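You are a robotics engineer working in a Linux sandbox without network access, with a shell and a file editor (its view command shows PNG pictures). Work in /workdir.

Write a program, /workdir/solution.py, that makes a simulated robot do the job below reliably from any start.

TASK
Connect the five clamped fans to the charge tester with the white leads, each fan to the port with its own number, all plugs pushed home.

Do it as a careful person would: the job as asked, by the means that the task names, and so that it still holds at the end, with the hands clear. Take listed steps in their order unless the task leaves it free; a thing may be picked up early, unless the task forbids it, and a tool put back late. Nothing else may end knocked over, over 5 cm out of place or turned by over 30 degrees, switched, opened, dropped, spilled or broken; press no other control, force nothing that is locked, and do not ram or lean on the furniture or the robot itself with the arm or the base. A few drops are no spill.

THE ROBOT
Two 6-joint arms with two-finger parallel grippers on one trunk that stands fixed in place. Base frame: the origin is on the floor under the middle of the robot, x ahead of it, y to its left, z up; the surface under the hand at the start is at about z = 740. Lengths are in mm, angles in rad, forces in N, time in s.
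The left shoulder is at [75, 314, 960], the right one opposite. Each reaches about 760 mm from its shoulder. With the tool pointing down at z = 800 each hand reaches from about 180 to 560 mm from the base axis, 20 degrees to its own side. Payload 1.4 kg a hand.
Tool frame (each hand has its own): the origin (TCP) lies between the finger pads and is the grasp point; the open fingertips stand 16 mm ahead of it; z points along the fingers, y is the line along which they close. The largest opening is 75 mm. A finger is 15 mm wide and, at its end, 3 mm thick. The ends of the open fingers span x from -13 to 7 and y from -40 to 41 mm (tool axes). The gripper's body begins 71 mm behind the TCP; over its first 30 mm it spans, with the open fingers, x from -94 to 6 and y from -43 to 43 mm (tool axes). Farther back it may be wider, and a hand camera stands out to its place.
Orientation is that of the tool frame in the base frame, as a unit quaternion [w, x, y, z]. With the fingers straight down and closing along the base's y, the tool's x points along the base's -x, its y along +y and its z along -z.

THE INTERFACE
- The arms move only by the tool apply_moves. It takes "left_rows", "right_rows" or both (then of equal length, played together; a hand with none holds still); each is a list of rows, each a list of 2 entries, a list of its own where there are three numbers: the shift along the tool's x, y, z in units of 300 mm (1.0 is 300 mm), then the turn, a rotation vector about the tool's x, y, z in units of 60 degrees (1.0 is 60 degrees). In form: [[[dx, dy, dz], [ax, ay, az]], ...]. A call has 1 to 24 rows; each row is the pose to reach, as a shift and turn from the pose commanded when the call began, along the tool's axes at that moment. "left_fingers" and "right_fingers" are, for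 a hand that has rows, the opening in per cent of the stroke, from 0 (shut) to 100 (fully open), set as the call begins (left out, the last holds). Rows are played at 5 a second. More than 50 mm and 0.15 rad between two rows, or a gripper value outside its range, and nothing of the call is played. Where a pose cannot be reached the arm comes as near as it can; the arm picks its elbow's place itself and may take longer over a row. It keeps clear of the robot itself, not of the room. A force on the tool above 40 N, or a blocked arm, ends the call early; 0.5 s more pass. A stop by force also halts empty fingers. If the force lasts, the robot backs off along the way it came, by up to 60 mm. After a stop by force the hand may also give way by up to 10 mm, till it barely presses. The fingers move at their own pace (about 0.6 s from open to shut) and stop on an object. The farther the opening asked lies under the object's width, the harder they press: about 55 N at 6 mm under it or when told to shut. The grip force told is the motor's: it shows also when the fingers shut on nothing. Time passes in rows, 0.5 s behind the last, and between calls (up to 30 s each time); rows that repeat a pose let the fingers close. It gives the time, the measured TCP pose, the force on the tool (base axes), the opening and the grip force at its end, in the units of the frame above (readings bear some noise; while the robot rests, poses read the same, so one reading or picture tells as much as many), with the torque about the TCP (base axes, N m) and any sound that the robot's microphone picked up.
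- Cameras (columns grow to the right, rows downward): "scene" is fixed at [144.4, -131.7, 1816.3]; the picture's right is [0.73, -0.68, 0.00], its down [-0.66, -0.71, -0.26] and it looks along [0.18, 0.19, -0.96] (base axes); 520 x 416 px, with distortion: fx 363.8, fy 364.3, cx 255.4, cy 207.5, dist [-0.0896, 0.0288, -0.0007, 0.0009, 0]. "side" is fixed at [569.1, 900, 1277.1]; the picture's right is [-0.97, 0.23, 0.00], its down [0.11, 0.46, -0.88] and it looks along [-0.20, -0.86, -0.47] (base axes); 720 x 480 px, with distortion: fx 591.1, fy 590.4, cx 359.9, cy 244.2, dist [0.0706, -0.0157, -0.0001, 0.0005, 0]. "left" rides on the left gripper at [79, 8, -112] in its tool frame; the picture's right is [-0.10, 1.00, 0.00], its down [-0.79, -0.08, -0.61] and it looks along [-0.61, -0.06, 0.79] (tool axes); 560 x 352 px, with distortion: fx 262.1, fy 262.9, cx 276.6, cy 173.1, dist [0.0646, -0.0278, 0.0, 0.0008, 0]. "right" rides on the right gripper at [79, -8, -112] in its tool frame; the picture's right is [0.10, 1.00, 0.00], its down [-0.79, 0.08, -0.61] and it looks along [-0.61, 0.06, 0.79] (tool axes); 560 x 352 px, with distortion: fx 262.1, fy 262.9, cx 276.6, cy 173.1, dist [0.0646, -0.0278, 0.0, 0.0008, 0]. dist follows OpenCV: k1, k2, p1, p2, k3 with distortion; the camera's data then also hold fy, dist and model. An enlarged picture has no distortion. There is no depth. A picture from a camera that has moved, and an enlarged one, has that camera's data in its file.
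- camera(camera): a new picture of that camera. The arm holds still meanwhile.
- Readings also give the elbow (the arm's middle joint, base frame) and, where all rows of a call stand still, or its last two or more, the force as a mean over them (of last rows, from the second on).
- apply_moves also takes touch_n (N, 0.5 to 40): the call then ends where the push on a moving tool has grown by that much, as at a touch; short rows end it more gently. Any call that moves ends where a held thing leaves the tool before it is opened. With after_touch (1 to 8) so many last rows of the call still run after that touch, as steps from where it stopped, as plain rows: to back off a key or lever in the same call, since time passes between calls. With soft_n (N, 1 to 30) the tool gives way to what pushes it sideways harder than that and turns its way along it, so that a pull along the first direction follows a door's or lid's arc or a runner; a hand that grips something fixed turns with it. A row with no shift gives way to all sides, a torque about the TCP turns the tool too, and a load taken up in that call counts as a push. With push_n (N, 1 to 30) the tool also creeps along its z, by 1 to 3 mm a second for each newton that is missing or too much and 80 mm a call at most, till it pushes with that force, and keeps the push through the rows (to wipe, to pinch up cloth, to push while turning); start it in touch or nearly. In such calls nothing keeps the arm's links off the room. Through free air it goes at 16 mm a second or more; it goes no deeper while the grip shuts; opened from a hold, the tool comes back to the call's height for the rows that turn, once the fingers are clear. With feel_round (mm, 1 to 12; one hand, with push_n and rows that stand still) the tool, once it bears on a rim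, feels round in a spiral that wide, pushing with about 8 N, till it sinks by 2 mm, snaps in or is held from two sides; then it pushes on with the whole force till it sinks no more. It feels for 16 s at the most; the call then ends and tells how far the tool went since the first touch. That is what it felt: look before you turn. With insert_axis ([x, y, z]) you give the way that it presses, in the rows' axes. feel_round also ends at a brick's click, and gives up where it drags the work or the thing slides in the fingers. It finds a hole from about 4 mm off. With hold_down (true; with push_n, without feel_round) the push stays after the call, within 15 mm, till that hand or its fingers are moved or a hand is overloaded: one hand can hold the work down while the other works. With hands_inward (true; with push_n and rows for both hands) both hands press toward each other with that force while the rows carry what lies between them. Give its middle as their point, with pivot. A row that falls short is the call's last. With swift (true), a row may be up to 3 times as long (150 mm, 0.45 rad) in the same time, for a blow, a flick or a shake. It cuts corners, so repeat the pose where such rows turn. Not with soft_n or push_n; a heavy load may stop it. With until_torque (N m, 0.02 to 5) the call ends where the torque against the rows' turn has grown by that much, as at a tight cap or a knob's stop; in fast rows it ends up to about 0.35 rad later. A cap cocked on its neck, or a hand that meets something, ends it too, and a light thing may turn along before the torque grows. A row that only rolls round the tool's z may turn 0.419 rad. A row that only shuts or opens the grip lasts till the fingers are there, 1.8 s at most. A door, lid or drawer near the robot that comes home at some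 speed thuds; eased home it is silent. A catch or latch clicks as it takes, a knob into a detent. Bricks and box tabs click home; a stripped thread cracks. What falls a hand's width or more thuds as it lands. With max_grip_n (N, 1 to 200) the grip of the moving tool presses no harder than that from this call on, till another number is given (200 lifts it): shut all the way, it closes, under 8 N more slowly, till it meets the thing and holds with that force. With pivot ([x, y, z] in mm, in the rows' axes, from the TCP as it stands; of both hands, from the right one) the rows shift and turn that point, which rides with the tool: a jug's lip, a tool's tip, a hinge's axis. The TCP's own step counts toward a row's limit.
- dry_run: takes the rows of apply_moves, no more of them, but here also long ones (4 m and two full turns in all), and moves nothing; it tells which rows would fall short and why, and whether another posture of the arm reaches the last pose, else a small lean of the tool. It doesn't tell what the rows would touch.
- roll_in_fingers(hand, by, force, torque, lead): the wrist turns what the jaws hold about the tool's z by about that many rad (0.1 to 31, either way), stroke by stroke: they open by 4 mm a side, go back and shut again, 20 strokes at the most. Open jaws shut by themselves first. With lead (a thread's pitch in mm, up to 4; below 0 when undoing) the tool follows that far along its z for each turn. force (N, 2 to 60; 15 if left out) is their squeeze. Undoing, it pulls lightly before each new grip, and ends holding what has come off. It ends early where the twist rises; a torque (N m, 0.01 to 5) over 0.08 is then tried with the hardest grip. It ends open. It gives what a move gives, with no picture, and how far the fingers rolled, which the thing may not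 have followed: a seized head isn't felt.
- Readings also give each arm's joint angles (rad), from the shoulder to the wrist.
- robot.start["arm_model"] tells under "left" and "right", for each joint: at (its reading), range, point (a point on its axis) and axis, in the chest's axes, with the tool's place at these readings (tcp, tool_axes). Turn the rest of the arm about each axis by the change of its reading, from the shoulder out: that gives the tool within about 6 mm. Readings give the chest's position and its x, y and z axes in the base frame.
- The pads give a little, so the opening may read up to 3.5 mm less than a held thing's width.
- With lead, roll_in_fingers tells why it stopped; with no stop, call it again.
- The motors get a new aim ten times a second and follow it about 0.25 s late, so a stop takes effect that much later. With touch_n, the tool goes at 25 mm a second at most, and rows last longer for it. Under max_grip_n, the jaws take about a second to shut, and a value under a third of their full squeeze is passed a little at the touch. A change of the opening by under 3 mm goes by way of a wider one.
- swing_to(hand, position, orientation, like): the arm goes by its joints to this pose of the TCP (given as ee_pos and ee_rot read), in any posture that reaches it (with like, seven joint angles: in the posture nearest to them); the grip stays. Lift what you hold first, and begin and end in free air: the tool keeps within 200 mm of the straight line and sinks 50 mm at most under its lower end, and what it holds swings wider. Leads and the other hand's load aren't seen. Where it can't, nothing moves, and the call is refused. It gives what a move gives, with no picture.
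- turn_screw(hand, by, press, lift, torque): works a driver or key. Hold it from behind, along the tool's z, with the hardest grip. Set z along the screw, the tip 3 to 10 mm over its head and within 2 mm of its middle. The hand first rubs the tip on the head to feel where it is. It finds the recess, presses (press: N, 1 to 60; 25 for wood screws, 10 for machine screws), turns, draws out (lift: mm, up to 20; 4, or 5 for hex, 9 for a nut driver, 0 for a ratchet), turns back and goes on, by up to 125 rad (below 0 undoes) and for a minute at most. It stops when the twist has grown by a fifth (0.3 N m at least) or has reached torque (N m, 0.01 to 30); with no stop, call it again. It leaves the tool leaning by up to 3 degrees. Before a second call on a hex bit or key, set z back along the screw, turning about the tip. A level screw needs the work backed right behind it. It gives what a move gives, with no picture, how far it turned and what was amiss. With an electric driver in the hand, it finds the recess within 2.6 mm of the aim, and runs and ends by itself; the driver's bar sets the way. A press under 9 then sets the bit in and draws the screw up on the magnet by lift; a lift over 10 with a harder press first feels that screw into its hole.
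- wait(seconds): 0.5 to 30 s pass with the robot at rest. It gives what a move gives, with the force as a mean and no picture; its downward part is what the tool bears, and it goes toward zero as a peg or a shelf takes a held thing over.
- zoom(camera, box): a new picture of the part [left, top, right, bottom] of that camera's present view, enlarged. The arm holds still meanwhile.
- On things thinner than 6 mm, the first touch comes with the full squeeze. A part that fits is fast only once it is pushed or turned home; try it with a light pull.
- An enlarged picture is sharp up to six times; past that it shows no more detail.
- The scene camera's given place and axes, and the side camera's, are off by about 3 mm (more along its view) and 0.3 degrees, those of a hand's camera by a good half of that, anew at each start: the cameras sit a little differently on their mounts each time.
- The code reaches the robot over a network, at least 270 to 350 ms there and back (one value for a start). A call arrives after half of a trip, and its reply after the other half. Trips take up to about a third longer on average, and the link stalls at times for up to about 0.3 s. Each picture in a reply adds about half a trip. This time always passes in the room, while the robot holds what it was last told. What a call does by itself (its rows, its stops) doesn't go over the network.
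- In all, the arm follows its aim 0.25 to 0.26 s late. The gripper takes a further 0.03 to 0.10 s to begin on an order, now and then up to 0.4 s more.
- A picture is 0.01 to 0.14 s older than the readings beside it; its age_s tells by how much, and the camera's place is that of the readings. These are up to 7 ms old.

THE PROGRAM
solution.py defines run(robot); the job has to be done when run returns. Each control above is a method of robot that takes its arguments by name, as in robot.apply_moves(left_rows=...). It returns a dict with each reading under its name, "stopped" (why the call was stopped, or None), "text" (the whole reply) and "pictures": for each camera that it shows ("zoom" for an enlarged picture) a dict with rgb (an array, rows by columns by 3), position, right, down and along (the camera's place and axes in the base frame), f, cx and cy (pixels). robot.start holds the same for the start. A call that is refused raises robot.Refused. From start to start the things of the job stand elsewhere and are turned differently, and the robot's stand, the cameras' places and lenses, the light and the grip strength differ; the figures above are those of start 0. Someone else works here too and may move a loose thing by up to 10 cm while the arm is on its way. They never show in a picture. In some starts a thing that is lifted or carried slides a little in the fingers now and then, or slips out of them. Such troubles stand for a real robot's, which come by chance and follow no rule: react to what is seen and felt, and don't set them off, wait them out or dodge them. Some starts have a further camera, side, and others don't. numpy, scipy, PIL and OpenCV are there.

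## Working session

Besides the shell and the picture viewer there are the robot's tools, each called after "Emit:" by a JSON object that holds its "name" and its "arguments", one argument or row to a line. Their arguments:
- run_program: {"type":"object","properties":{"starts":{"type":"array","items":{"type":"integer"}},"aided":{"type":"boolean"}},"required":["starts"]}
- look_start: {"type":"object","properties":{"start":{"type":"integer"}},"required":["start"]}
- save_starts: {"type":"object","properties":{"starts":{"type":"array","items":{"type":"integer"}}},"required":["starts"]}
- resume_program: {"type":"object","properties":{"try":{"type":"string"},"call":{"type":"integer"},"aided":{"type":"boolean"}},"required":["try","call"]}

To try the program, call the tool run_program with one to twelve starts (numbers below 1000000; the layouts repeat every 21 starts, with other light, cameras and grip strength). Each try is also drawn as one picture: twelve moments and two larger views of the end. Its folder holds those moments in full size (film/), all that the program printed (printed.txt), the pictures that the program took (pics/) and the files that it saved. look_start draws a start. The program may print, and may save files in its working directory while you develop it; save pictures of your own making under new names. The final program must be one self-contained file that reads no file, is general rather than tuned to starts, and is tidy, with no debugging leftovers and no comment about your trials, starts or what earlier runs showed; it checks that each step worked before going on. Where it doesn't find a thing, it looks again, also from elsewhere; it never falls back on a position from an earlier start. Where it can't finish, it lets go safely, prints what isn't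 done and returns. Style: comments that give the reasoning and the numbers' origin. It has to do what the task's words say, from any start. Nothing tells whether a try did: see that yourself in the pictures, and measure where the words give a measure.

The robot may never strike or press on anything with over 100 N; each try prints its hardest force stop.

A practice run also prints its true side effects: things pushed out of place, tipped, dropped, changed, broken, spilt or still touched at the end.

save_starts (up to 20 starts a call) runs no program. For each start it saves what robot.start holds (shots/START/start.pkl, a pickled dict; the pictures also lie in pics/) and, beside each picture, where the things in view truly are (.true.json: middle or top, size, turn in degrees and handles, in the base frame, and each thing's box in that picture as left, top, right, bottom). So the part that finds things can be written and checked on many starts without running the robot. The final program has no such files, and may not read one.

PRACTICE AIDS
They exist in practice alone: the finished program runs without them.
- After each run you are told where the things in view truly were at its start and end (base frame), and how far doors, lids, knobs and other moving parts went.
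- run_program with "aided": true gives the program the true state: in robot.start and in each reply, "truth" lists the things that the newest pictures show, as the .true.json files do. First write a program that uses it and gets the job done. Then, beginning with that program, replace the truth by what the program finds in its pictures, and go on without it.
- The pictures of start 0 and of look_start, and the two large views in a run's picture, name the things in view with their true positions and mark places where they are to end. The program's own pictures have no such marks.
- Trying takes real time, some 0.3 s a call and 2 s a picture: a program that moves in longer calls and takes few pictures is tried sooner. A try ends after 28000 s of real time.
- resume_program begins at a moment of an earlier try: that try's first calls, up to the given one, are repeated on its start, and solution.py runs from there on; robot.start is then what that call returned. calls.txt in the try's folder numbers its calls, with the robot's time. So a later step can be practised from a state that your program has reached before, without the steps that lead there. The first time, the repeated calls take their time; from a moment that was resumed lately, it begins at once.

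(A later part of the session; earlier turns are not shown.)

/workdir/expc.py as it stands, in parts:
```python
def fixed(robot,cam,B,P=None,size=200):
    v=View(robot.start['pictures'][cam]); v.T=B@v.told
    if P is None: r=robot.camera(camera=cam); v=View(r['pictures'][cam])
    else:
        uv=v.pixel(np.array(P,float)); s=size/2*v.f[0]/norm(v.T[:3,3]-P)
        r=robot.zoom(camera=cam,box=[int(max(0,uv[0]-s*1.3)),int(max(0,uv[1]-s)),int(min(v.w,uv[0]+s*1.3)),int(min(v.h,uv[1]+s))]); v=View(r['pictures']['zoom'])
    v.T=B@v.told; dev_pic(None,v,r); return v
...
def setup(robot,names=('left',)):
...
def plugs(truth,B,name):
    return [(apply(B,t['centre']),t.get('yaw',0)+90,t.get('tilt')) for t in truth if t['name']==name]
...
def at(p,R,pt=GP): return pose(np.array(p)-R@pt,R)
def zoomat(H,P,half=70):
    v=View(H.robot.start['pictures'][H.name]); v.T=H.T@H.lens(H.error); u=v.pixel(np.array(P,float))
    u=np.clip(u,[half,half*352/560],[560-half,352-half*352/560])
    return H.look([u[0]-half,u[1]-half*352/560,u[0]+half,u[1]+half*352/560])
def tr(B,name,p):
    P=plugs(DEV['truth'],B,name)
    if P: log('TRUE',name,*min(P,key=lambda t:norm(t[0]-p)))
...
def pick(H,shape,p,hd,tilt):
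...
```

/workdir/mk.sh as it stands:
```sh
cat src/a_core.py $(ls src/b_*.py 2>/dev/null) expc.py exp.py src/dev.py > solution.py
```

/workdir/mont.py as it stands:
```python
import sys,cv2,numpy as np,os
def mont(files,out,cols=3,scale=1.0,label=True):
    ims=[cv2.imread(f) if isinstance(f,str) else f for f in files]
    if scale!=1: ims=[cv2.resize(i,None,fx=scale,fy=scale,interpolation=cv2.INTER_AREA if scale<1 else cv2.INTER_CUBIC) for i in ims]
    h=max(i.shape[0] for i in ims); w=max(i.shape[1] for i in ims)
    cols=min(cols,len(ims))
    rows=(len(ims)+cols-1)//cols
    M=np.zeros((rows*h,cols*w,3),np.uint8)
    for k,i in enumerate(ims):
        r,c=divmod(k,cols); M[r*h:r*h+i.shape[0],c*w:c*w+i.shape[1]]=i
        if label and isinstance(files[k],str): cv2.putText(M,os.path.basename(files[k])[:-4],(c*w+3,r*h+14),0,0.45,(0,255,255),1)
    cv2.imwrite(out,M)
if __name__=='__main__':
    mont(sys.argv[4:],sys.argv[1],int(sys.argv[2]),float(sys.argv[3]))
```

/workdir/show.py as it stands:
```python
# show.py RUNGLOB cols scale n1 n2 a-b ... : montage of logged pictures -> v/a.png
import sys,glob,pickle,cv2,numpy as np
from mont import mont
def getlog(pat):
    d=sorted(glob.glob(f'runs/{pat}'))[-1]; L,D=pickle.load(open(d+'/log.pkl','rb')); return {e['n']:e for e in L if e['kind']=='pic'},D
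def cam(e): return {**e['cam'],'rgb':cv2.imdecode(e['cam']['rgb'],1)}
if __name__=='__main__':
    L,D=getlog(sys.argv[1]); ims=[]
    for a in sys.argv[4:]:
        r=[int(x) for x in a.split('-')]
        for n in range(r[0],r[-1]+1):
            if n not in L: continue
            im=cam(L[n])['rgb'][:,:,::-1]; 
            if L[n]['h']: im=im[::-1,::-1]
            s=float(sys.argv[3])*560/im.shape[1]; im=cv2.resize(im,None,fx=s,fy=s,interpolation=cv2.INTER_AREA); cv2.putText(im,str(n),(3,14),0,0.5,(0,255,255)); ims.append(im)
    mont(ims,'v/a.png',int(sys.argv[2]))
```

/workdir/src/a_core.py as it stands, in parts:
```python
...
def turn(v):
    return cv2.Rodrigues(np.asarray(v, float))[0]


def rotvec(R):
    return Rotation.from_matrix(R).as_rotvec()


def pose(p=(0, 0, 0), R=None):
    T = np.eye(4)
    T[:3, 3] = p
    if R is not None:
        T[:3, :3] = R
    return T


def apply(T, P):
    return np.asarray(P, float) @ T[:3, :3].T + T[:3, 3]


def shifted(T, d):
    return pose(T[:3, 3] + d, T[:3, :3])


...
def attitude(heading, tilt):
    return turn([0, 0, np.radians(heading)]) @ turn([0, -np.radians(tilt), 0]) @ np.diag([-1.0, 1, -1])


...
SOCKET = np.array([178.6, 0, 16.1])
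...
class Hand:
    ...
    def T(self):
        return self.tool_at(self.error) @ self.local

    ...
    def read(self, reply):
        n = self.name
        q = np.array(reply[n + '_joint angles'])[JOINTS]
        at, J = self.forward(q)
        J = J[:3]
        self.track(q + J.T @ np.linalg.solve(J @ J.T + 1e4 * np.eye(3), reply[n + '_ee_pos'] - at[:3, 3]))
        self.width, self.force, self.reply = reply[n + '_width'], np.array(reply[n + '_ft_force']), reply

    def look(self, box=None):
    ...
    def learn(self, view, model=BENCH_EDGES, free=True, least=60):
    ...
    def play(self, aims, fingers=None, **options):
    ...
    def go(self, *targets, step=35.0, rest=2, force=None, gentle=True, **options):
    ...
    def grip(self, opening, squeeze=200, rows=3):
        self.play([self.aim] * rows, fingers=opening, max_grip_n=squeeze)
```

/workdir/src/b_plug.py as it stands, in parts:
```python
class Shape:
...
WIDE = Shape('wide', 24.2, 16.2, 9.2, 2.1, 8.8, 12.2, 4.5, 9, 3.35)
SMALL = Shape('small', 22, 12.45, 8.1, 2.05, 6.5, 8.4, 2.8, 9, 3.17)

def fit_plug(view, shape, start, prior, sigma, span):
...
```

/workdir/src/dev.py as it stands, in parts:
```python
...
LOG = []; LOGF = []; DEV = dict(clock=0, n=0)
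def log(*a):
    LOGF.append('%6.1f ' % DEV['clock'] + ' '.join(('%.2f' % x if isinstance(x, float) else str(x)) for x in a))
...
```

View /workdir/v/a.png

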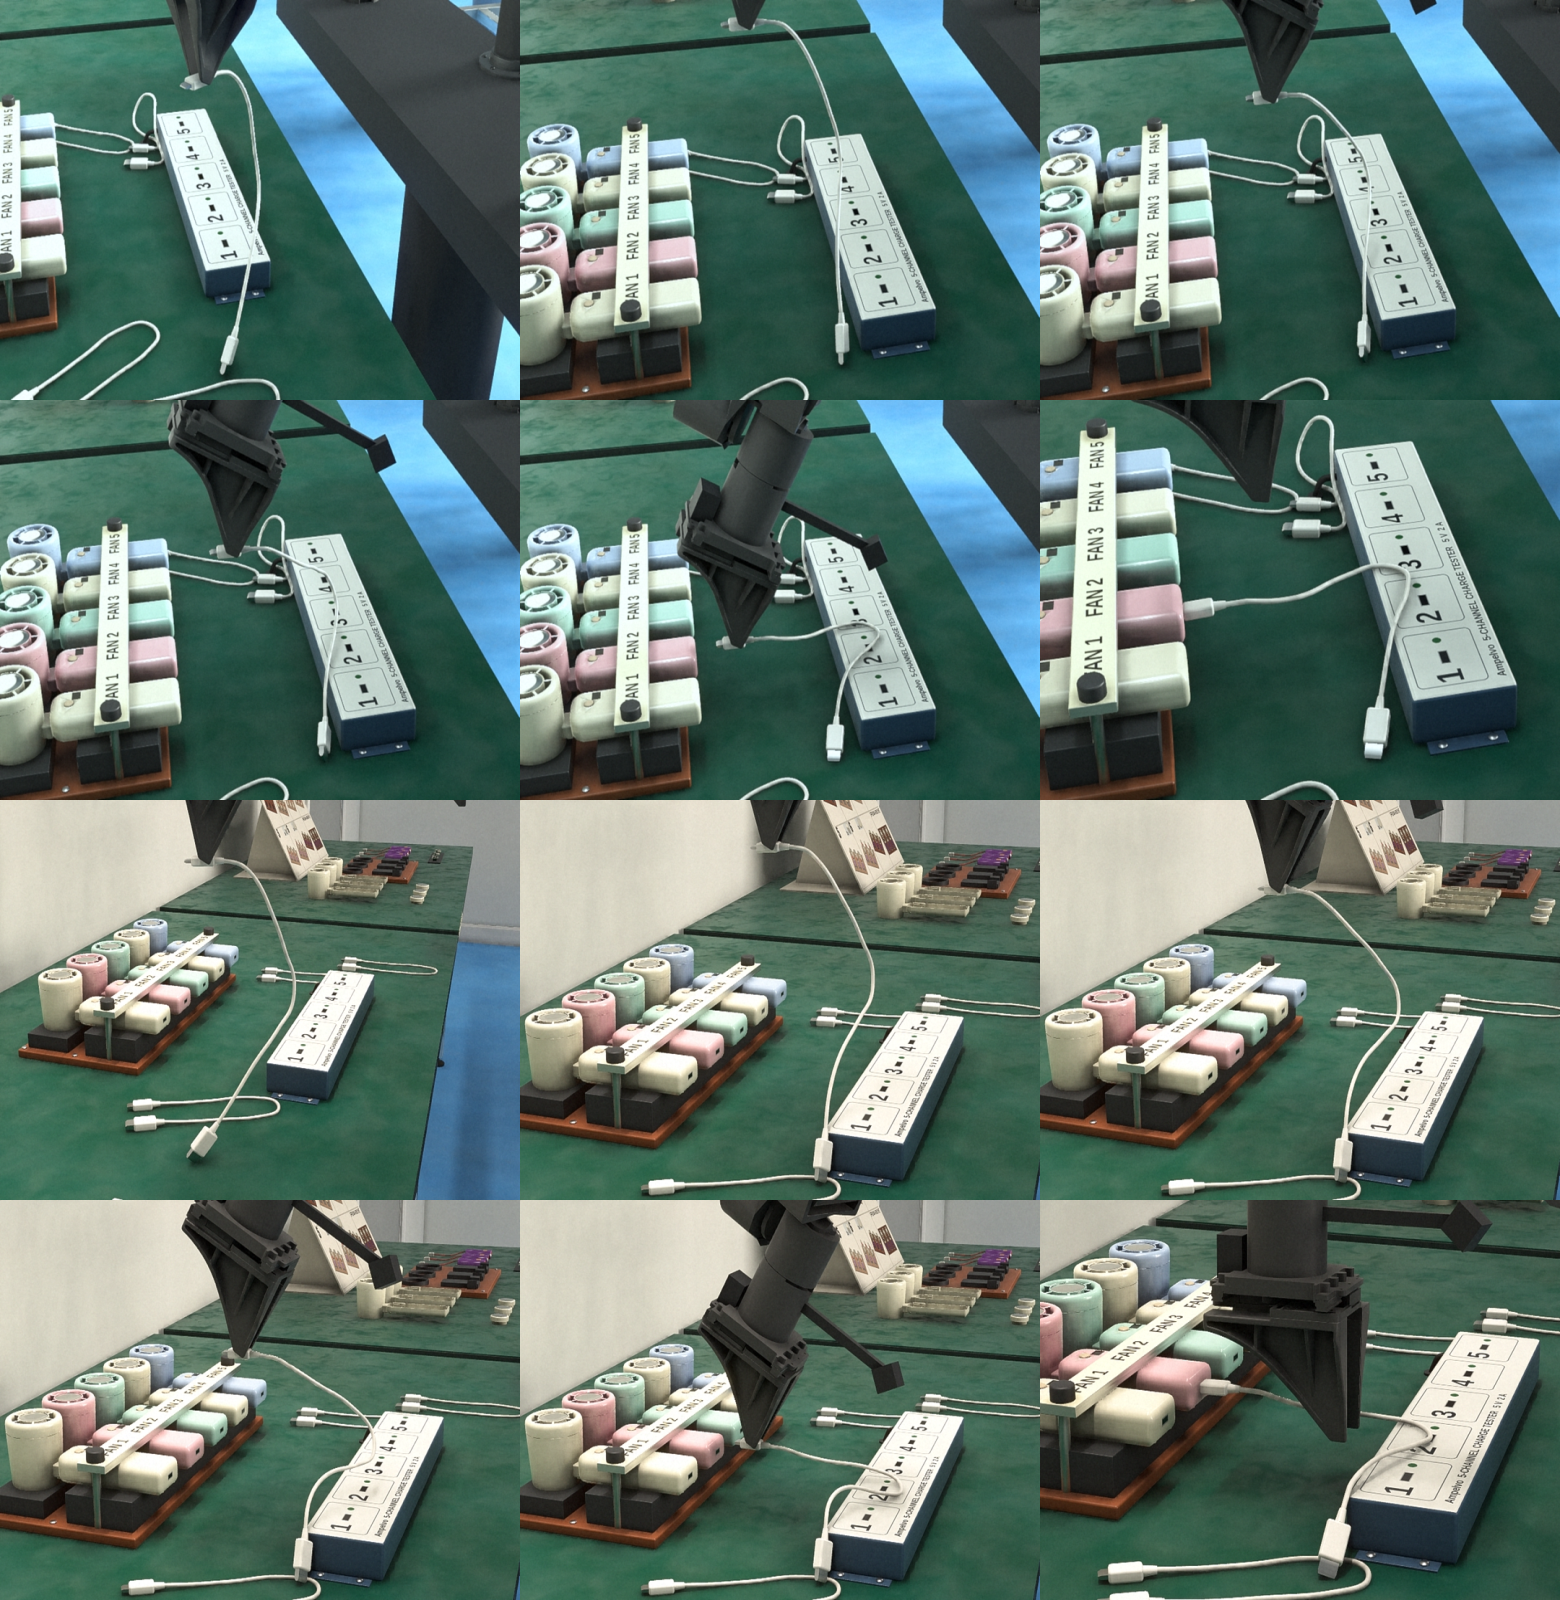

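```bash
cd /workdir && python3 - <<'E'
s=open('src/b_plug.py').read()
s=s.replace("Shape('small', 22, 12.45, 8.1, 2.05, 6.5, 8.4, 2.8, 9, 3.17)","Shape('small', 22.3, 12.6, 8.2, 2.1, 6.6, 8.5, 2.8, 9, 3.2)")
open('src/b_plug.py','w').write(s)
E
cat >> expc.py <<'E'
PAD=np.array([1.8,0,11.8])
def spun(G,a): return pose(PAD)@pose(R=turn([0,np.radians(a),0]))@pose(-PAD)@G
def inhand(G): return np.degrees(np.arctan2(G[2,0],-G[0,0]))
def refit(H,shape,G,angles):
    v=zoomat(H,apply(H.T,PAD),55); res=[]
    for a in angles:
        P=H.T@spun(G,a-inhand(G)); P,g=fit_plug(v,shape,P,P,[1.5,.3,1.5,.01,.2,.01],3); res.append((g,inv(H.T)@P,v.fitted))
    log('refit',[(round(inhand(r[1])),round(float(r[0]),2)) for r in res]); g,G,LOG[-1]['fit']=max(res,key=lambda r:r[0]); log('refit',G[:3,3],inhand(G),g); return G
E
cat > exp.py <<'E'
def run(robot):
    B,(H,)=setup(robot)
    P=plugs(robot.start['truth'],B,'wide plug'); p,hd,_=min(P,key=lambda t:norm(t[0][:2]-[80,260])); log(p,hd)
    G=pick(H,WIDE,p+H.error[6:9],hd,33)
    y=0; S=np.array([0.,y,0]); RS=turn([0,np.pi/2,0])
    def tipat(d): return pose(S+d,RS)@pose(-WIDE.tip)@inv(G)
    def side(): fixed(robot,'side',B,[40,100,50],340); tr(B,'small plug',[50,80,0])
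    H.go(shifted(H.T,[0,0,90]),at([100,200,60],attitude(0,15),PAD),at([100,y,60],attitude(0,15),PAD)); side()
    R=attitude(0,-8)
    H.go(at([-20,y,50],attitude(0,0),PAD),at([-70,y,40],R,PAD),at([-70,y,8],R,PAD)); H.learn(H.look()); side()
    H.grip(0,2)
    H.go(*[at([x,y,z],attitude(0,t),PAD) for x,z,t in ((-61,8,-8),(-56.5,12,-6),(-51,14.5,-3),(-46,16,0),(-39,17,2))],step=2,force=np.array([1.5,0,0]))
    log('pad',apply(H.T,PAD)); H.grip(0); fixed(robot,'side',B,[-45,y,15],80)
    H.go(shifted(H.T,[-5,0,12]),at([-85,y,40],attitude(0,0),PAD)); G=refit(H,WIDE,G,(70,85,100,115,130))
    H.go(tipat([0,0,25]),tipat([0,0,12])); H.learn(H.look()); side()
    def see(tag,free=False):
        v=zoomat(H,S,110); H.learn(v,free=free,least=30); P=H.T@G; P2,g=fit_plug(v,WIDE,P,P,[.5,.3,.5,.01,.05,.01],1.5)
        log('SEE',tag,apply(P,WIDE.tip)-S,np.degrees(rotvec(P[:3,:3]@RS.T)),'refit',apply(P2,WIDE.tip)-S,g,'F',H.force)
    H.go(tipat([0,0,-1]),step=3,force=np.array([0,0,-1.])); see('touch')
    for F in (3,6,9,12,15,18,21,24,27):
        H.go(tipat([0,0,-8]),step=2,force=np.array([0,0.,-F]),rest=4); t=H.reply['text']; see('F%d'%F)
        if 'snap' in t: break
    fixed(robot,'side',B,S,80); tr(B,'wide plug',S)
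    H.go(H.T,rest=4); see('relax')
    H.grip(30); see('open')
    H.go(shifted(H.T,[0,0,60]),at([20,70,170],attitude(0,5))); H.look(); side(); tr(B,'wide plug',S)
E
sh mk.sh
```

```text
(no output)
```

Emit:
{"name": "run_program", "arguments": {
  "starts": [0,3],
  "aided": true
}}

```text
start 0: the program ran to its end; ended at 156 s after 65 calls; force stops 0; side effects: usb lead a is still touched; picture: runs/013_start0/film.png
truly, at the start (base frame, mm): charging lead middle [543.0, 265.0, 742.0]; wide plug middle [603.0, 335.0, 744.0], turned -54.0 degrees; small plug middle [628.0, 301.0, 744.0], turned -54.0 degrees; charging lead middle [449.0, 347.0, 742.0]; wide plug middle [538.0, 374.0, 744.0], turned -86.0 degrees; small plug middle [541.0, 332.0, 744.0], turned -86.0 degrees; charging lead middle [355.0, 238.0, 742.0]; wide plug middle [424.0, 300.0, 744.0], turned -61.0 degrees; small plug middle [444.0, 263.0, 744.0], turned -61.0 degrees; charging lead middle [437.0, -157.0, 757.0]; wide plug middle [464.0, -85.0, 744.0], turned -104.0 degrees; small plug middle [455.0, -125.0, 745.0], turned -104.0 degrees; charging lead middle [521.0, -167.0, 742.0]; wide plug middle [610.0, -195.0, 744.0], turned -121.0 degrees; small plug middle [588.0, -231.0, 744.0], turned -121.0 degrees
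truly, at the end (base frame, mm): charging lead middle [543.0, 265.0, 742.0]; wide plug middle [603.0, 335.0, 744.0], turned -54.0 degrees; small plug middle [628.0, 301.0, 744.0], turned -54.0 degrees; charging lead middle [449.0, 347.0, 742.0]; wide plug middle [538.0, 374.0, 744.0], turned -86.0 degrees; small plug middle [541.0, 332.0, 744.0], turned -86.0 degrees; charging lead middle [421.0, -52.0, 784.0]; wide plug middle [436.0, 0.0, 760.0], turned -90.0 degrees; small plug middle [470.0, 23.0, 748.0], turned -25.0 degrees; charging lead middle [437.0, -157.0, 757.0]; wide plug middle [464.0, -85.0, 744.0], turned -104.0 degrees; small plug middle [455.0, -125.0, 745.0], turned -104.0 degrees; charging lead middle [521.0, -167.0, 742.0]; wide plug middle [610.0, -195.0, 744.0], turned -121.0 degrees; small plug middle [588.0, -231.0, 744.0], turned -121.0 degrees
Traceback (most recent call last):
  File "solution.py", line 579, in run
    try: _run(robot)
         ~~~~^^^^^^^
  File "solution.py", line 552, in run
    H.go(tipat([0,0,-8]),step=2,force=np.array([0,0.,-F]),rest=4); t=H.reply['text']; see('F%d'%F)
    ~~~~^^^^^^^^^^^^^^^^^^^^^^^^^^^^^^^^^^^^^^^^^^^^^^^^^^^^^^^^^
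  File "solution.py", line 396, in go
    self.play(aims + aims[-1:] * rest, **options)
    ~~~~~~~~~^^^^^^^^^^^^^^^^^^^^^^^^^^^^^^^^^^^^
  File "solution.py", line 369, in play
    raise Stopped(self.reply['stopped'] or 'out of reach')
<run_path>.Stopped: stopped in row 8 (left hand): the arm was blocked; the commanded pose is now the measured one

start 3: the program ran to its end; ended at 97 s after 47 calls; force stops 0; side effects: usb lead a is still touched; picture: runs/013_start3/film.png
truly, at the start (base frame, mm): charging lead middle [446.0, 478.0, 742.0]; wide plug middle [536.0, 497.0, 744.0], turned -91.0 degrees; small plug middle [535.0, 455.0, 744.0], turned -91.0 degrees; charging lead middle [416.0, 307.0, 742.0]; wide plug middle [495.0, 355.0, 744.0], turned -72.0 degrees; small plug middle [508.0, 315.0, 744.0], turned -72.0 degrees; charging lead middle [509.0, 256.0, 742.0]; wide plug middle [579.0, 317.0, 744.0], turned -62.0 degrees; small plug middle [599.0, 280.0, 744.0], turned -62.0 degrees; charging lead middle [499.0, -217.0, 742.0]; wide plug middle [585.0, -183.0, 744.0], turned -81.0 degrees; small plug middle [592.0, -224.0, 744.0], turned -81.0 degrees; charging lead middle [377.0, -314.0, 742.0]; wide plug middle [466.0, -286.0, 744.0], turned -85.0 degrees; small plug middle [469.0, -328.0, 744.0], turned -85.0 degrees
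truly, at the end (base frame, mm): charging lead middle [446.0, 478.0, 742.0]; wide plug middle [536.0, 497.0, 744.0], turned -91.0 degrees; small plug middle [535.0, 455.0, 744.0], turned -91.0 degrees; charging lead middle [416.0, 307.0, 742.0]; wide plug middle [495.0, 355.0, 744.0], turned -72.0 degrees; small plug middle [508.0, 315.0, 744.0], turned -72.0 degrees; charging lead middle [428.0, 84.0, 792.0]; wide plug middle [452.0, 5.0, 790.0], turned -89.0 degrees; small plug middle [535.0, 105.0, 752.0], turned 117.0 degrees; charging lead middle [499.0, -217.0, 742.0]; wide plug middle [585.0, -183.0, 744.0], turned -81.0 degrees; small plug middle [592.0, -224.0, 744.0], turned -81.0 degrees; charging lead middle [377.0, -314.0, 742.0]; wide plug middle [466.0, -286.0, 744.0], turned -85.0 degrees; small plug middle [469.0, -328.0, 744.0], turned -85.0 degrees
Traceback (most recent call last):
  File "solution.py", line 579, in run
    try: _run(robot)
         ~~~~^^^^^^^
  File "solution.py", line 552, in run
    H.go(tipat([0,0,-8]),step=2,force=np.array([0,0.,-F]),rest=4); t=H.reply['text']; see('F%d'%F)
    ~~~~^^^^^^^^^^^^^^^^^^^^^^^^^^^^^^^^^^^^^^^^^^^^^^^^^^^^^^^^^
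  File "solution.py", line 396, in go
    self.play(aims + aims[-1:] * rest, **options)
    ~~~~~~~~~^^^^^^^^^^^^^^^^^^^^^^^^^^^^^^^^^^^^
  File "solution.py", line 369, in play
    raise Stopped(self.reply['stopped'] or 'out of reach')
<run_path>.Stopped: stopped in row 7 (left hand): the arm was blocked; the commanded pose is now the measured one
```

```bash
cd /workdir && for s in 0 3; do grep -E 'SEE|TEXT|held|TRUE|refit|pad|on table|Error|fingers' runs/013_start$s/log.txt | cut -c8-170; done; grep -c PIC runs/013_start0/log.txt;  python3 show.py '013_start0' 4 0.8 10-19 24-40
```

```text
fingers left 0.90 [-0.3 -1.3  1.8]
on table [ 28.6 282.  -30.7] [29.5 -0.   0.3] 1.00 from [ 27.1 283.5 -30.9] 29.00
on table [ 28.4 281.2 -30.5] [29.4  0.4  0.3] 1.00 heel err [-1.2  0.1  4.9]
on table [ 28.9 281.2 -30.6] [29.5  0.5  0.4] 0.96 heel err [-1.8  0.3  0.8]
on table [ 29.1 281.4 -30.5] [29.5  0.5  0.3] 0.98 heel err [-2.   0.4  0.7]
on table [ 28.7 281.5 -30.7] [29.5  0.5  0.4] 0.92 heel err [-1.3 -0.   0.7]
held [-0.1 -0.  14.3] [   0.  -147.5    0.2] 0.69 world [ 30.6 281.5  -3.4] [29.7  0.7  0.1] tip [ 48.8 291.9  -3.1]
TRUE small plug [107.   10.  -25.5] 9.00 69
TRUE small plug [ 74.    3.  -23.5] 21.00 56
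pad [-49.9   1.   16.8]
refit [(71, 0.56), (71, 0.58), (97, 0.08), (118, 0.15), (131, 0.13)]
refit [ 2.7 -0.  14.1] 70.53 0.58
TRUE small plug [ 77.    1.  -27.5] 65.00 83
SEE touch [ 46.1 -19.1 -34.6] [ -7.1 -11.3   1.4] refit [ 46.3 -19.1 -34.5] 0.08 F [ 5.4 -0.3 11.8]
SEE F3 [ 46.  -19.6 -34.6] [ -7.  -11.2   1.2] refit [ 46.4 -19.6 -34.5] 0.07 F [ 4.1  1.2 13.1]
SEE F6 [ 46.  -20.1 -34.7] [ -7.1 -11.2   1.2] refit [ 46.4 -20.1 -34.6] 0.08 F [ 3.2  1.9 16.4]
SEE F9 [ 46.  -20.7 -34.7] [ -7.2 -11.4   1.4] refit [ 46.4 -20.7 -34.6] 0.08 F [ 2.   1.9 19.1]
SEE F12 [ 46.1 -21.3 -34.8] [ -7.3 -11.4   1.3] refit [ 46.1 -21.4 -34.8] 0.08 F [ 2.3  1.5 22.1]
SEE F15 [ 46.  -21.8 -34.9] [ -7.3 -11.4   1.2] refit [ 46.3 -21.8 -34.8] 0.08 F [ 2.2  1.6 24.7]
SEE F18 [ 46.1 -22.5 -35. ] [ -7.2 -11.4   1.1] refit [ 46.2 -22.5 -34.9] 0.07 F [ 1.2  1.6 27. ]
TEXT ['stops so far: 1', 'stopped in row 8 (left hand): the arm was blocked; the commanded pose is now the measured one']
fingers left 0.92 [ 1.4 -1.   0. ]
on table [133.3 298.8 -31.6] [28.2  0.3  0.3] 1.00 from [140.8 295.4 -30.9] 28.00
on table [133.1 299.1 -31.5] [28.2  0.4  0.4] 1.00 heel err [1.7 0.1 8.7]
on table [133.4 298.9 -31.4] [28.1  0.5  0.5] 1.00 heel err [ 0.1 -1.1  2.7]
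on table [133.4 299.8 -31.5] [28.2  0.6  0.5] 1.00 heel err [-1.5 -1.   1. ]
held [-0.  -0.1 15. ] [  -0.6 -147.1    0.7] 0.93 world [131.3 300.8 -10.9] [28.9 -0.2  0.6] tip [149.6 310.9 -11. ]
TRUE small plug [157.5 132.  -31.5] 182.00 90
TRUE small plug [ 91.5  82.  -26.5] 183.00 63
pad [-55.5   1.4  11.2]
refit [(78, 0.54), (78, 0.54), (100, 0.25), (109, 0.32), (127, 0.34)]
refit [ 1.6 -0.2 15. ] 78.01 0.54
TRUE small plug [ 92.5  81.  -23.5] 200.00 64
SEE touch [ 11.3 -15.4  -6. ] [-7.1 -6.7  1.2] refit [ 11.2 -15.5  -6.1] 0.57 F [-0.1  0.6 22.5]
SEE F3 [  8.3 -16.   -6.2] [-7.2 -6.2  0.7] refit [  8.  -16.1  -6.3] 0.57 F [ 2.1 -0.7 25.9]
TEXT ['stops so far: 1', 'stopped in row 7 (left hand): the arm was blocked; the commanded pose is now the measured one']
26
```

View /workdir/v/a.png

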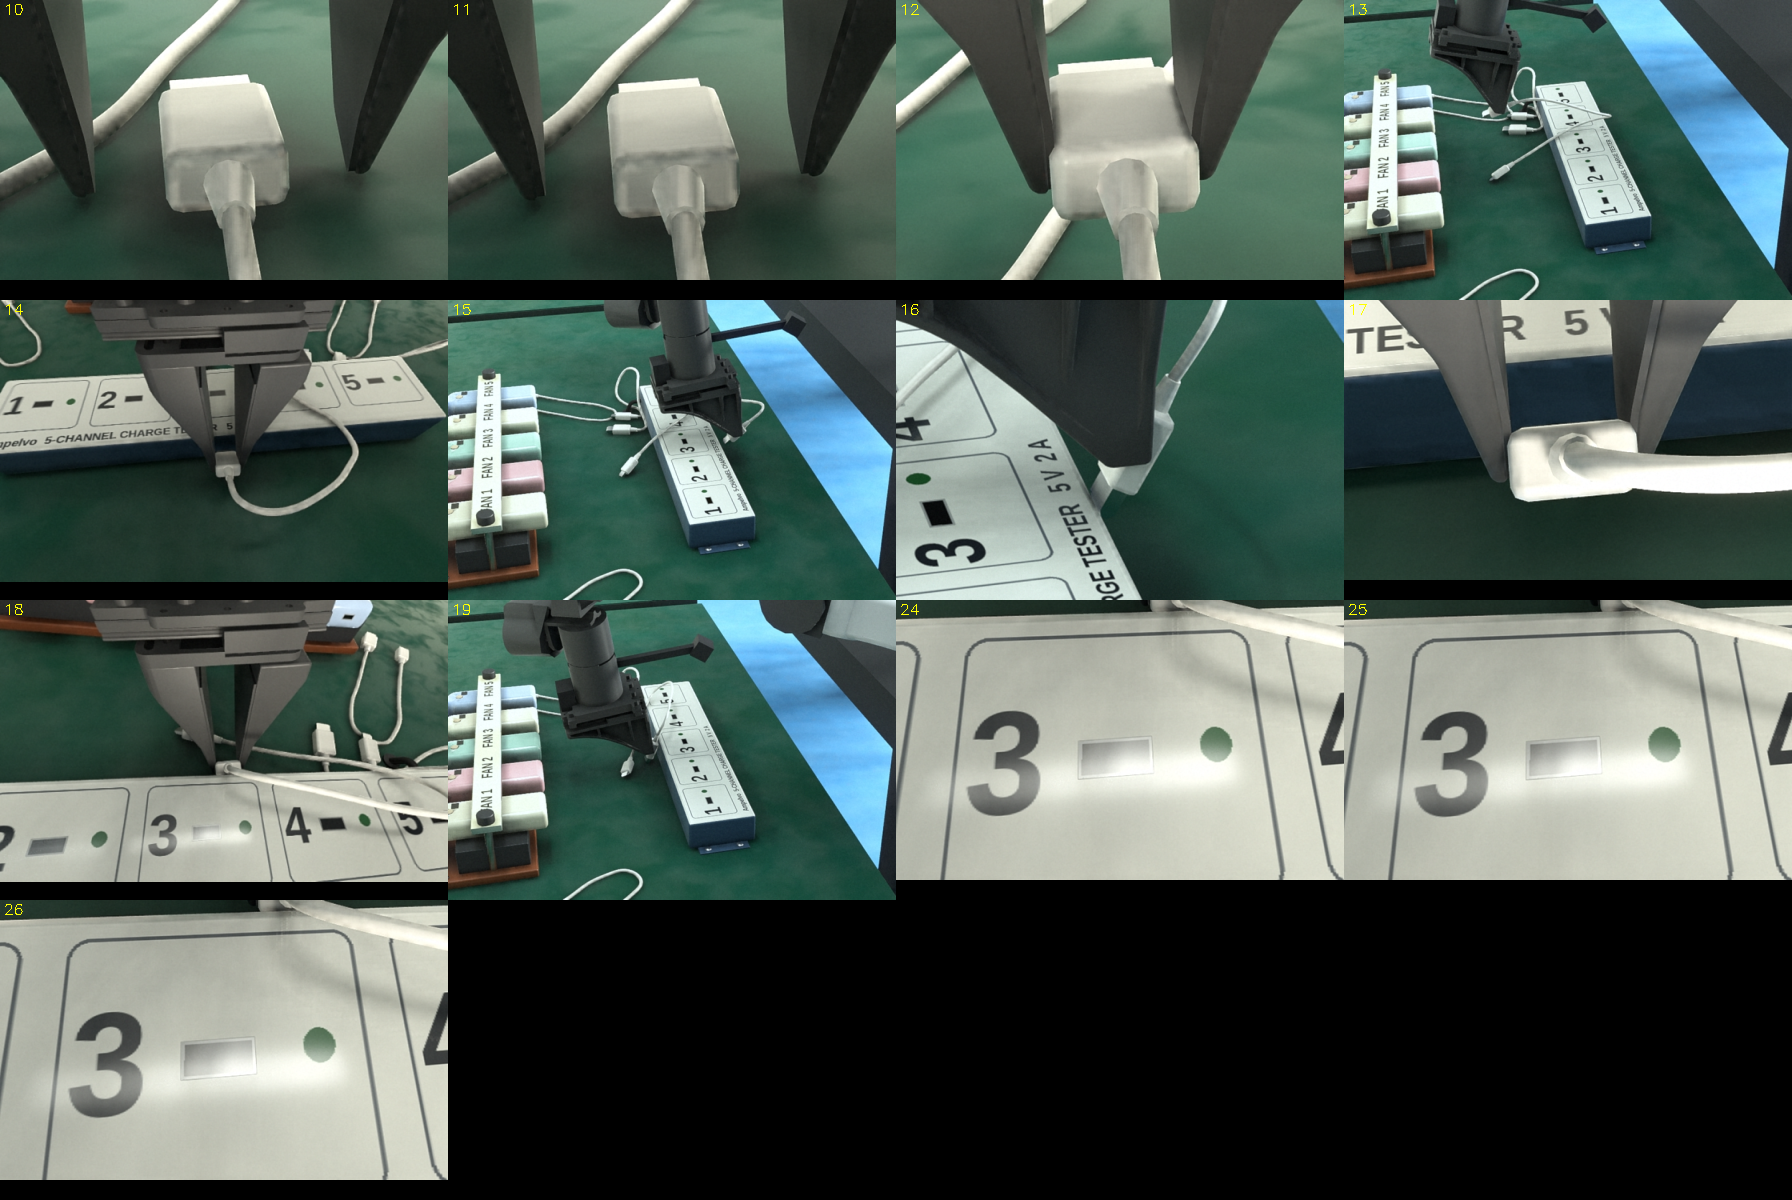

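```bash
cd /workdir && python3 - <<'E'
s=open('exp.py').read()
a=s.index("    H.grip(0,2)"); b=s.index("    log('pad'")
s=s[:a]+'''    H.grip(0,1,5); log('pad grip',H.width,H.reply['left_finger_force'])
    way=[(-61,8,-8),(-56.5,12,-7),(-51,14.5,-5),(-46,16,-2),(-39,17,2)]
    for F in (1.5,2.5,3.5,4.5,6):
        x0=apply(H.T,PAD)[0]
        H.go(*[at([x,y,z],attitude(0,t),PAD) for x,z,t in way if x>x0],step=2,force=np.array([F,0,0]))
        log('pad',F,apply(H.T,PAD),H.width,H.reply['left_finger_force'])
        if apply(H.T,PAD)[0]>-42: break
'''+s[b:]
open('exp.py','w').write(s)
E
sh mk.sh
```

```text
(no output)
```

Emit:
{"name": "run_program", "arguments": {
  "starts": [0,3],
  "aided": true
}}

```text
start 0: the program ran to its end; ended at 100 s after 61 calls; force stops 0; side effects: none; picture: runs/014_start0/film.png
truly, at the start (base frame, mm): charging lead middle [543.0, 265.0, 742.0]; wide plug middle [603.0, 335.0, 744.0], turned -54.0 degrees; small plug middle [628.0, 301.0, 744.0], turned -54.0 degrees; charging lead middle [449.0, 347.0, 742.0]; wide plug middle [538.0, 374.0, 744.0], turned -86.0 degrees; small plug middle [541.0, 332.0, 744.0], turned -86.0 degrees; charging lead middle [355.0, 238.0, 742.0]; wide plug middle [424.0, 300.0, 744.0], turned -61.0 degrees; small plug middle [444.0, 263.0, 744.0], turned -61.0 degrees; charging lead middle [437.0, -157.0, 757.0]; wide plug middle [464.0, -85.0, 744.0], turned -104.0 degrees; small plug middle [455.0, -125.0, 745.0], turned -104.0 degrees; charging lead middle [521.0, -167.0, 742.0]; wide plug middle [610.0, -195.0, 744.0], turned -121.0 degrees; small plug middle [588.0, -231.0, 744.0], turned -121.0 degrees
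truly, at the end (base frame, mm): charging lead middle [543.0, 265.0, 742.0]; wide plug middle [603.0, 335.0, 744.0], turned -54.0 degrees; small plug middle [628.0, 301.0, 744.0], turned -54.0 degrees; charging lead middle [449.0, 347.0, 742.0]; wide plug middle [538.0, 374.0, 744.0], turned -86.0 degrees; small plug middle [541.0, 332.0, 744.0], turned -86.0 degrees; charging lead middle [394.0, -32.0, 805.0]; wide plug middle [396.0, 20.0, 786.0], turned -90.0 degrees; small plug middle [464.0, 29.0, 752.0], turned -72.0 degrees; charging lead middle [437.0, -157.0, 757.0]; wide plug middle [464.0, -85.0, 744.0], turned -104.0 degrees; small plug middle [455.0, -125.0, 745.0], turned -104.0 degrees; charging lead middle [521.0, -167.0, 742.0]; wide plug middle [610.0, -195.0, 744.0], turned -121.0 degrees; small plug middle [588.0, -231.0, 744.0], turned -121.0 degrees

start 3: the program ran to its end; ended at 116 s after 62 calls; force stops 0; side effects: none; picture: runs/014_start3/film.png
truly, at the start (base frame, mm): charging lead middle [446.0, 478.0, 742.0]; wide plug middle [536.0, 497.0, 744.0], turned -91.0 degrees; small plug middle [535.0, 455.0, 744.0], turned -91.0 degrees; charging lead middle [416.0, 307.0, 742.0]; wide plug middle [495.0, 355.0, 744.0], turned -72.0 degrees; small plug middle [508.0, 315.0, 744.0], turned -72.0 degrees; charging lead middle [509.0, 256.0, 742.0]; wide plug middle [579.0, 317.0, 744.0], turned -62.0 degrees; small plug middle [599.0, 280.0, 744.0], turned -62.0 degrees; charging lead middle [499.0, -217.0, 742.0]; wide plug middle [585.0, -183.0, 744.0], turned -81.0 degrees; small plug middle [592.0, -224.0, 744.0], turned -81.0 degrees; charging lead middle [377.0, -314.0, 742.0]; wide plug middle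 [466.0, -286.0, 744.0], turned -85.0 degrees; small plug middle [469.0, -328.0, 744.0], turned -85.0 degrees
truly, at the end (base frame, mm): charging lead middle [446.0, 478.0, 742.0]; wide plug middle [536.0, 497.0, 744.0], turned -91.0 degrees; small plug middle [535.0, 455.0, 744.0], turned -91.0 degrees; charging lead middle [416.0, 307.0, 742.0]; wide plug middle [495.0, 355.0, 744.0], turned -72.0 degrees; small plug middle [508.0, 315.0, 744.0], turned -72.0 degrees; charging lead middle [439.0, 89.0, 806.0]; wide plug middle [446.0, 20.0, 786.0], turned -90.0 degrees; small plug middle [533.0, 102.0, 751.0], turned 165.0 degrees; charging lead middle [499.0, -217.0, 742.0]; wide plug middle [585.0, -183.0, 744.0], turned -81.0 degrees; small plug middle [592.0, -224.0, 744.0], turned -81.0 degrees; charging lead middle [377.0, -314.0, 742.0]; wide plug middle [466.0, -286.0, 744.0], turned -85.0 degrees; small plug middle [469.0, -328.0, 744.0], turned -85.0 degrees
```

```bash
cd /workdir && for s in 0 3; do grep -E 'SEE|TEXT|TRUE|refit|pad|Error' runs/014_start$s/log.txt | cut -c8-170; done; grep -c PIC runs/014_start0/log.txt;  python3 show.py '014_start0' 4 0.8 12-40
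```

```text
TRUE small plug [105.   18.  -25.5] 13.00 69
TRUE small plug [ 73.    9.  -23.5] 23.00 56
pad grip 15.50 5.90
pad 1.50 [-43.8  -0.1  16.9] 15.80 4.60
pad 2.50 [-36.6  -0.3  16. ] 15.80 4.50
pad [-36.6  -0.3  16. ]
refit [(93, 1.0), (88, 0.76), (88, 0.74), (93, 1.0), (93, 1.0)]
refit [ 9.2 -0.  14.2] 92.53 1.00
TRUE small plug [ 71.    8.  -23.5] 20.00 63
SEE touch [-1.9  1.  -0.9] [ 0.3  0.4 -0.1] refit [-2.   0.9 -0.7] 0.77 F [-1.4 -0.9  3.2]
SEE F3 [ 0.5  0.4 -3.3] [0.  0.1 0.1] refit [ 1.   0.3 -3.2] 0.82 F [-0.2  0.   6.3]
SEE F6 [ 0.5  0.2 -4.9] [-0.1  0.1  0. ] refit [ 0.1  0.2 -4.8] 0.84 F [ 0.8  0.1 10.2]
SEE F9 [ 0.5  0.2 -5.5] [-0.1  0.   0.1] refit [-0.1  0.1 -5.1] 0.83 F [ 0.1  0.3 11.8]
TEXT ['heard: snap']
SEE F12 [ 0.5  0.2 -9.9] [0.  0.  0.1] refit [ 0.5  0.2 -9.9] 0.83 F [ 0.6  1.2 15.3]
TRUE wide plug [ 3.  -1.  10.5] 0.00 1
SEE relax [ 0.5  0.2 -9.9] [0. 0. 0.] refit [  1.2   0.1 -10.2] 0.93 F [-1.2  2.3  3.6]
SEE open [ -0.2   0.3 -11.3] [ 0.1  0.2 -0. ] refit [  1.4   0.2 -10.9] 0.82 F [-1.7  1.1  0.6]
TRUE small plug [ 71.    8.  -23.5] 18.00 63
TRUE wide plug [ 3.  -1.  10.5] 0.00 0
TRUE small plug [157.5 123.  -31.5] 176.00 90
TRUE small plug [ 94.5  79.  -26.5] 183.00 64
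pad grip 15.60 6.20
pad 1.50 [-56.2   1.6  12.2] 15.60 5.20
pad 2.50 [-54.    1.4  14.2] 15.60 5.10
pad 3.50 [-31.8  -0.7  15.4] 15.80 4.60
pad [-31.8  -0.7  15.4]
refit [(63, 0.22), (107, 0.9), (107, 0.9), (107, 0.9), (108, 0.9)]
refit [12.6 -0.1 11.7] 107.22 0.90
TRUE small plug [ 90.5  76.  -23.5] 210.00 67
SEE touch [-3.4  0.7 -0.5] [ 0.5  0.6 -0.1] refit [-3.5  0.7 -0.2] 0.97 F [0.7 0.3 2.5]
SEE F3 [-2.5  0.1 -0.8] [-0.1  0.6 -0.1] refit [-2.6  0.  -0.5] 0.90 F [ 0.4 -0.4 10.9]
SEE F6 [ 0.2  0.1 -4.5] [-0.1  0.   0. ] refit [ 0.3  0.1 -4.4] 0.99 F [-0.8 -0.8  7.8]
SEE F9 [ 0.3  0.2 -5.1] [-0.1  0.   0. ] refit [ 0.4  0.1 -4.9] 1.00 F [ 0.1  0.7 11.3]
TEXT ['heard: snap']
SEE F12 [ 0.4  0.3 -9.5] [-0.1 -0.1  0.1] refit [ 0.5  0.2 -9.4] 1.00 F [-0.2 -0.1 14.4]
TRUE wide plug [ 3.5 -4.  10.5] 0.00 1
SEE relax [ 0.4  0.3 -9.5] [ 0.  -0.1  0. ] refit [ 0.4  0.2 -9.3] 1.00 F [-0.5  1.1  2.4]
SEE open [-0.2 -0.5 -9.7] [ 0.1 -0.1 -0.1] refit [ 0.4  0.2 -9.3] 0.88 F [-0.8  0.2  0.4]
TRUE small plug [ 90.5  78.  -24.5] 255.00 64
TRUE wide plug [ 3.5 -4.  10.5] 0.00 0
29
```

View /workdir/v/a.png

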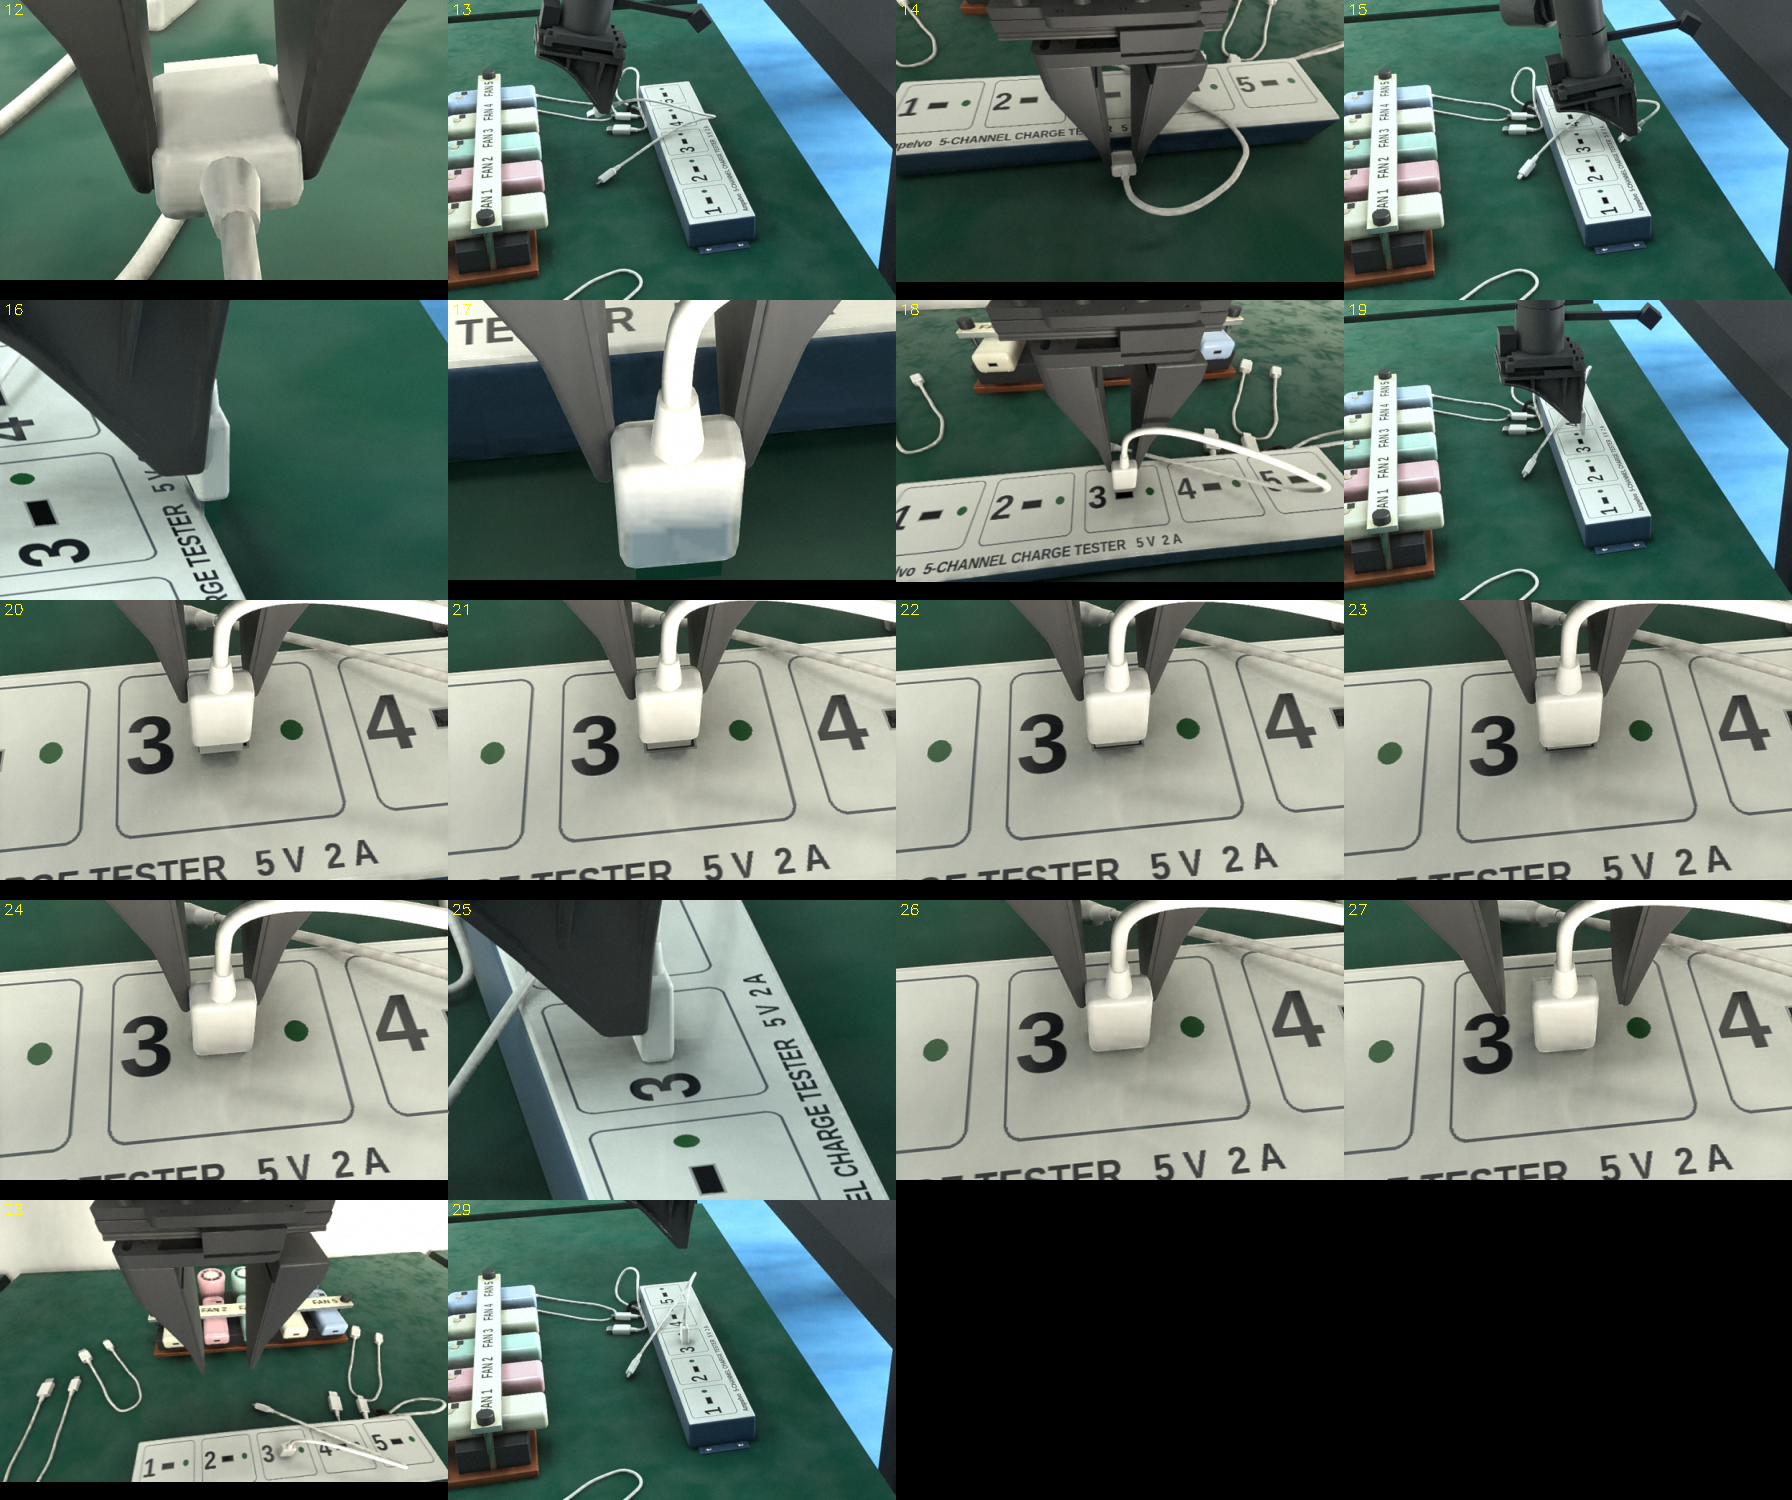

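```bash
cd /workdir
cat > exp.py <<'E'
def run(robot):
    B,(H,)=setup(robot)
    P=plugs(robot.start['truth'],B,'small plug'); p,hd,_=min(P,key=lambda t:norm(t[0][:2]-[110,230])); log(p,hd)
    G=pick(H,SMALL,p+H.error[6:9],hd,30)
    S=SOCKET+[0,0,0]
    def tipat(d,hd=0,up=0): return pose(S+d,turn([0,0,np.radians(hd)])@turn([0,-np.radians(up),0]))@pose(-SMALL.tip)@inv(G)
    def w(tag):
        t=min([t for t in H.reply['truth'] if t['name']=='wide plug'] or [dict(centre=[0,0,0])],key=lambda t:norm(apply(B,t['centre'])-[110,60,30]))
        log('TRUE',tag,apply(B,t['centre'])+H.error[6:9],t.get('yaw',0)+90,t.get('tilt'),t.get('foot_top_z'))
    def side(c=[100,60,0],s=200): DEV['tag']='lay'; fixed(robot,'side',B,c,s)
    H.go(shifted(H.T,[0,0,340]),tipat([0,0,320])); side([100,30,170],400)
    for i in range(6): H.play([H.aim]); w('hang')
    for hd,up in ((-50,0),(40,0),(0,40)):
        H.go(tipat([0,0,320],hd,up),rest=10); side([100,30,170],400); w('hang %s %s'%(hd,up))
    for name,way in (('a',[([40,40,310],0),([40,40,230],0),([-30,10,120],0)]),
                     ('b',[([40,90,310],0),([40,90,230],0),([-60,-20,130],0)]),
                     ('c',[([0,40,310],-50),([0,40,230],-50),([-40,0,120],-30)]),
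                     ('d',[([10,150,310],0),([10,150,230],0),([0,40,130],0)]),
                     ('e',[([40,40,310],0),([40,40,230],0),([-110,-20,150],0),([-110,-20,40],0)]),
                     ('f',[([40,80,310],40),([40,80,230],40),([-30,10,120],20)]),
                     ('g',[([0,20,310],-50),([0,20,230],-50),([-120,-20,140],-40),([-110,-20,40],0)]),
                     ('a',[([40,40,310],0),([40,40,230],0),([-30,10,120],0)])):
        H.go(tipat([-40,20,300]),tipat(*way[0]),rest=12); w(name+' top')
        H.go(*[tipat(*x) for x in way[1:]],tipat([-25,0,30]),tipat([-8,0,0]),step=18); side(); H.play([H.aim]); w(name)
        H.go(tipat([-40,0,40]))
E
sh mk.sh
```

```text
(no output)
```

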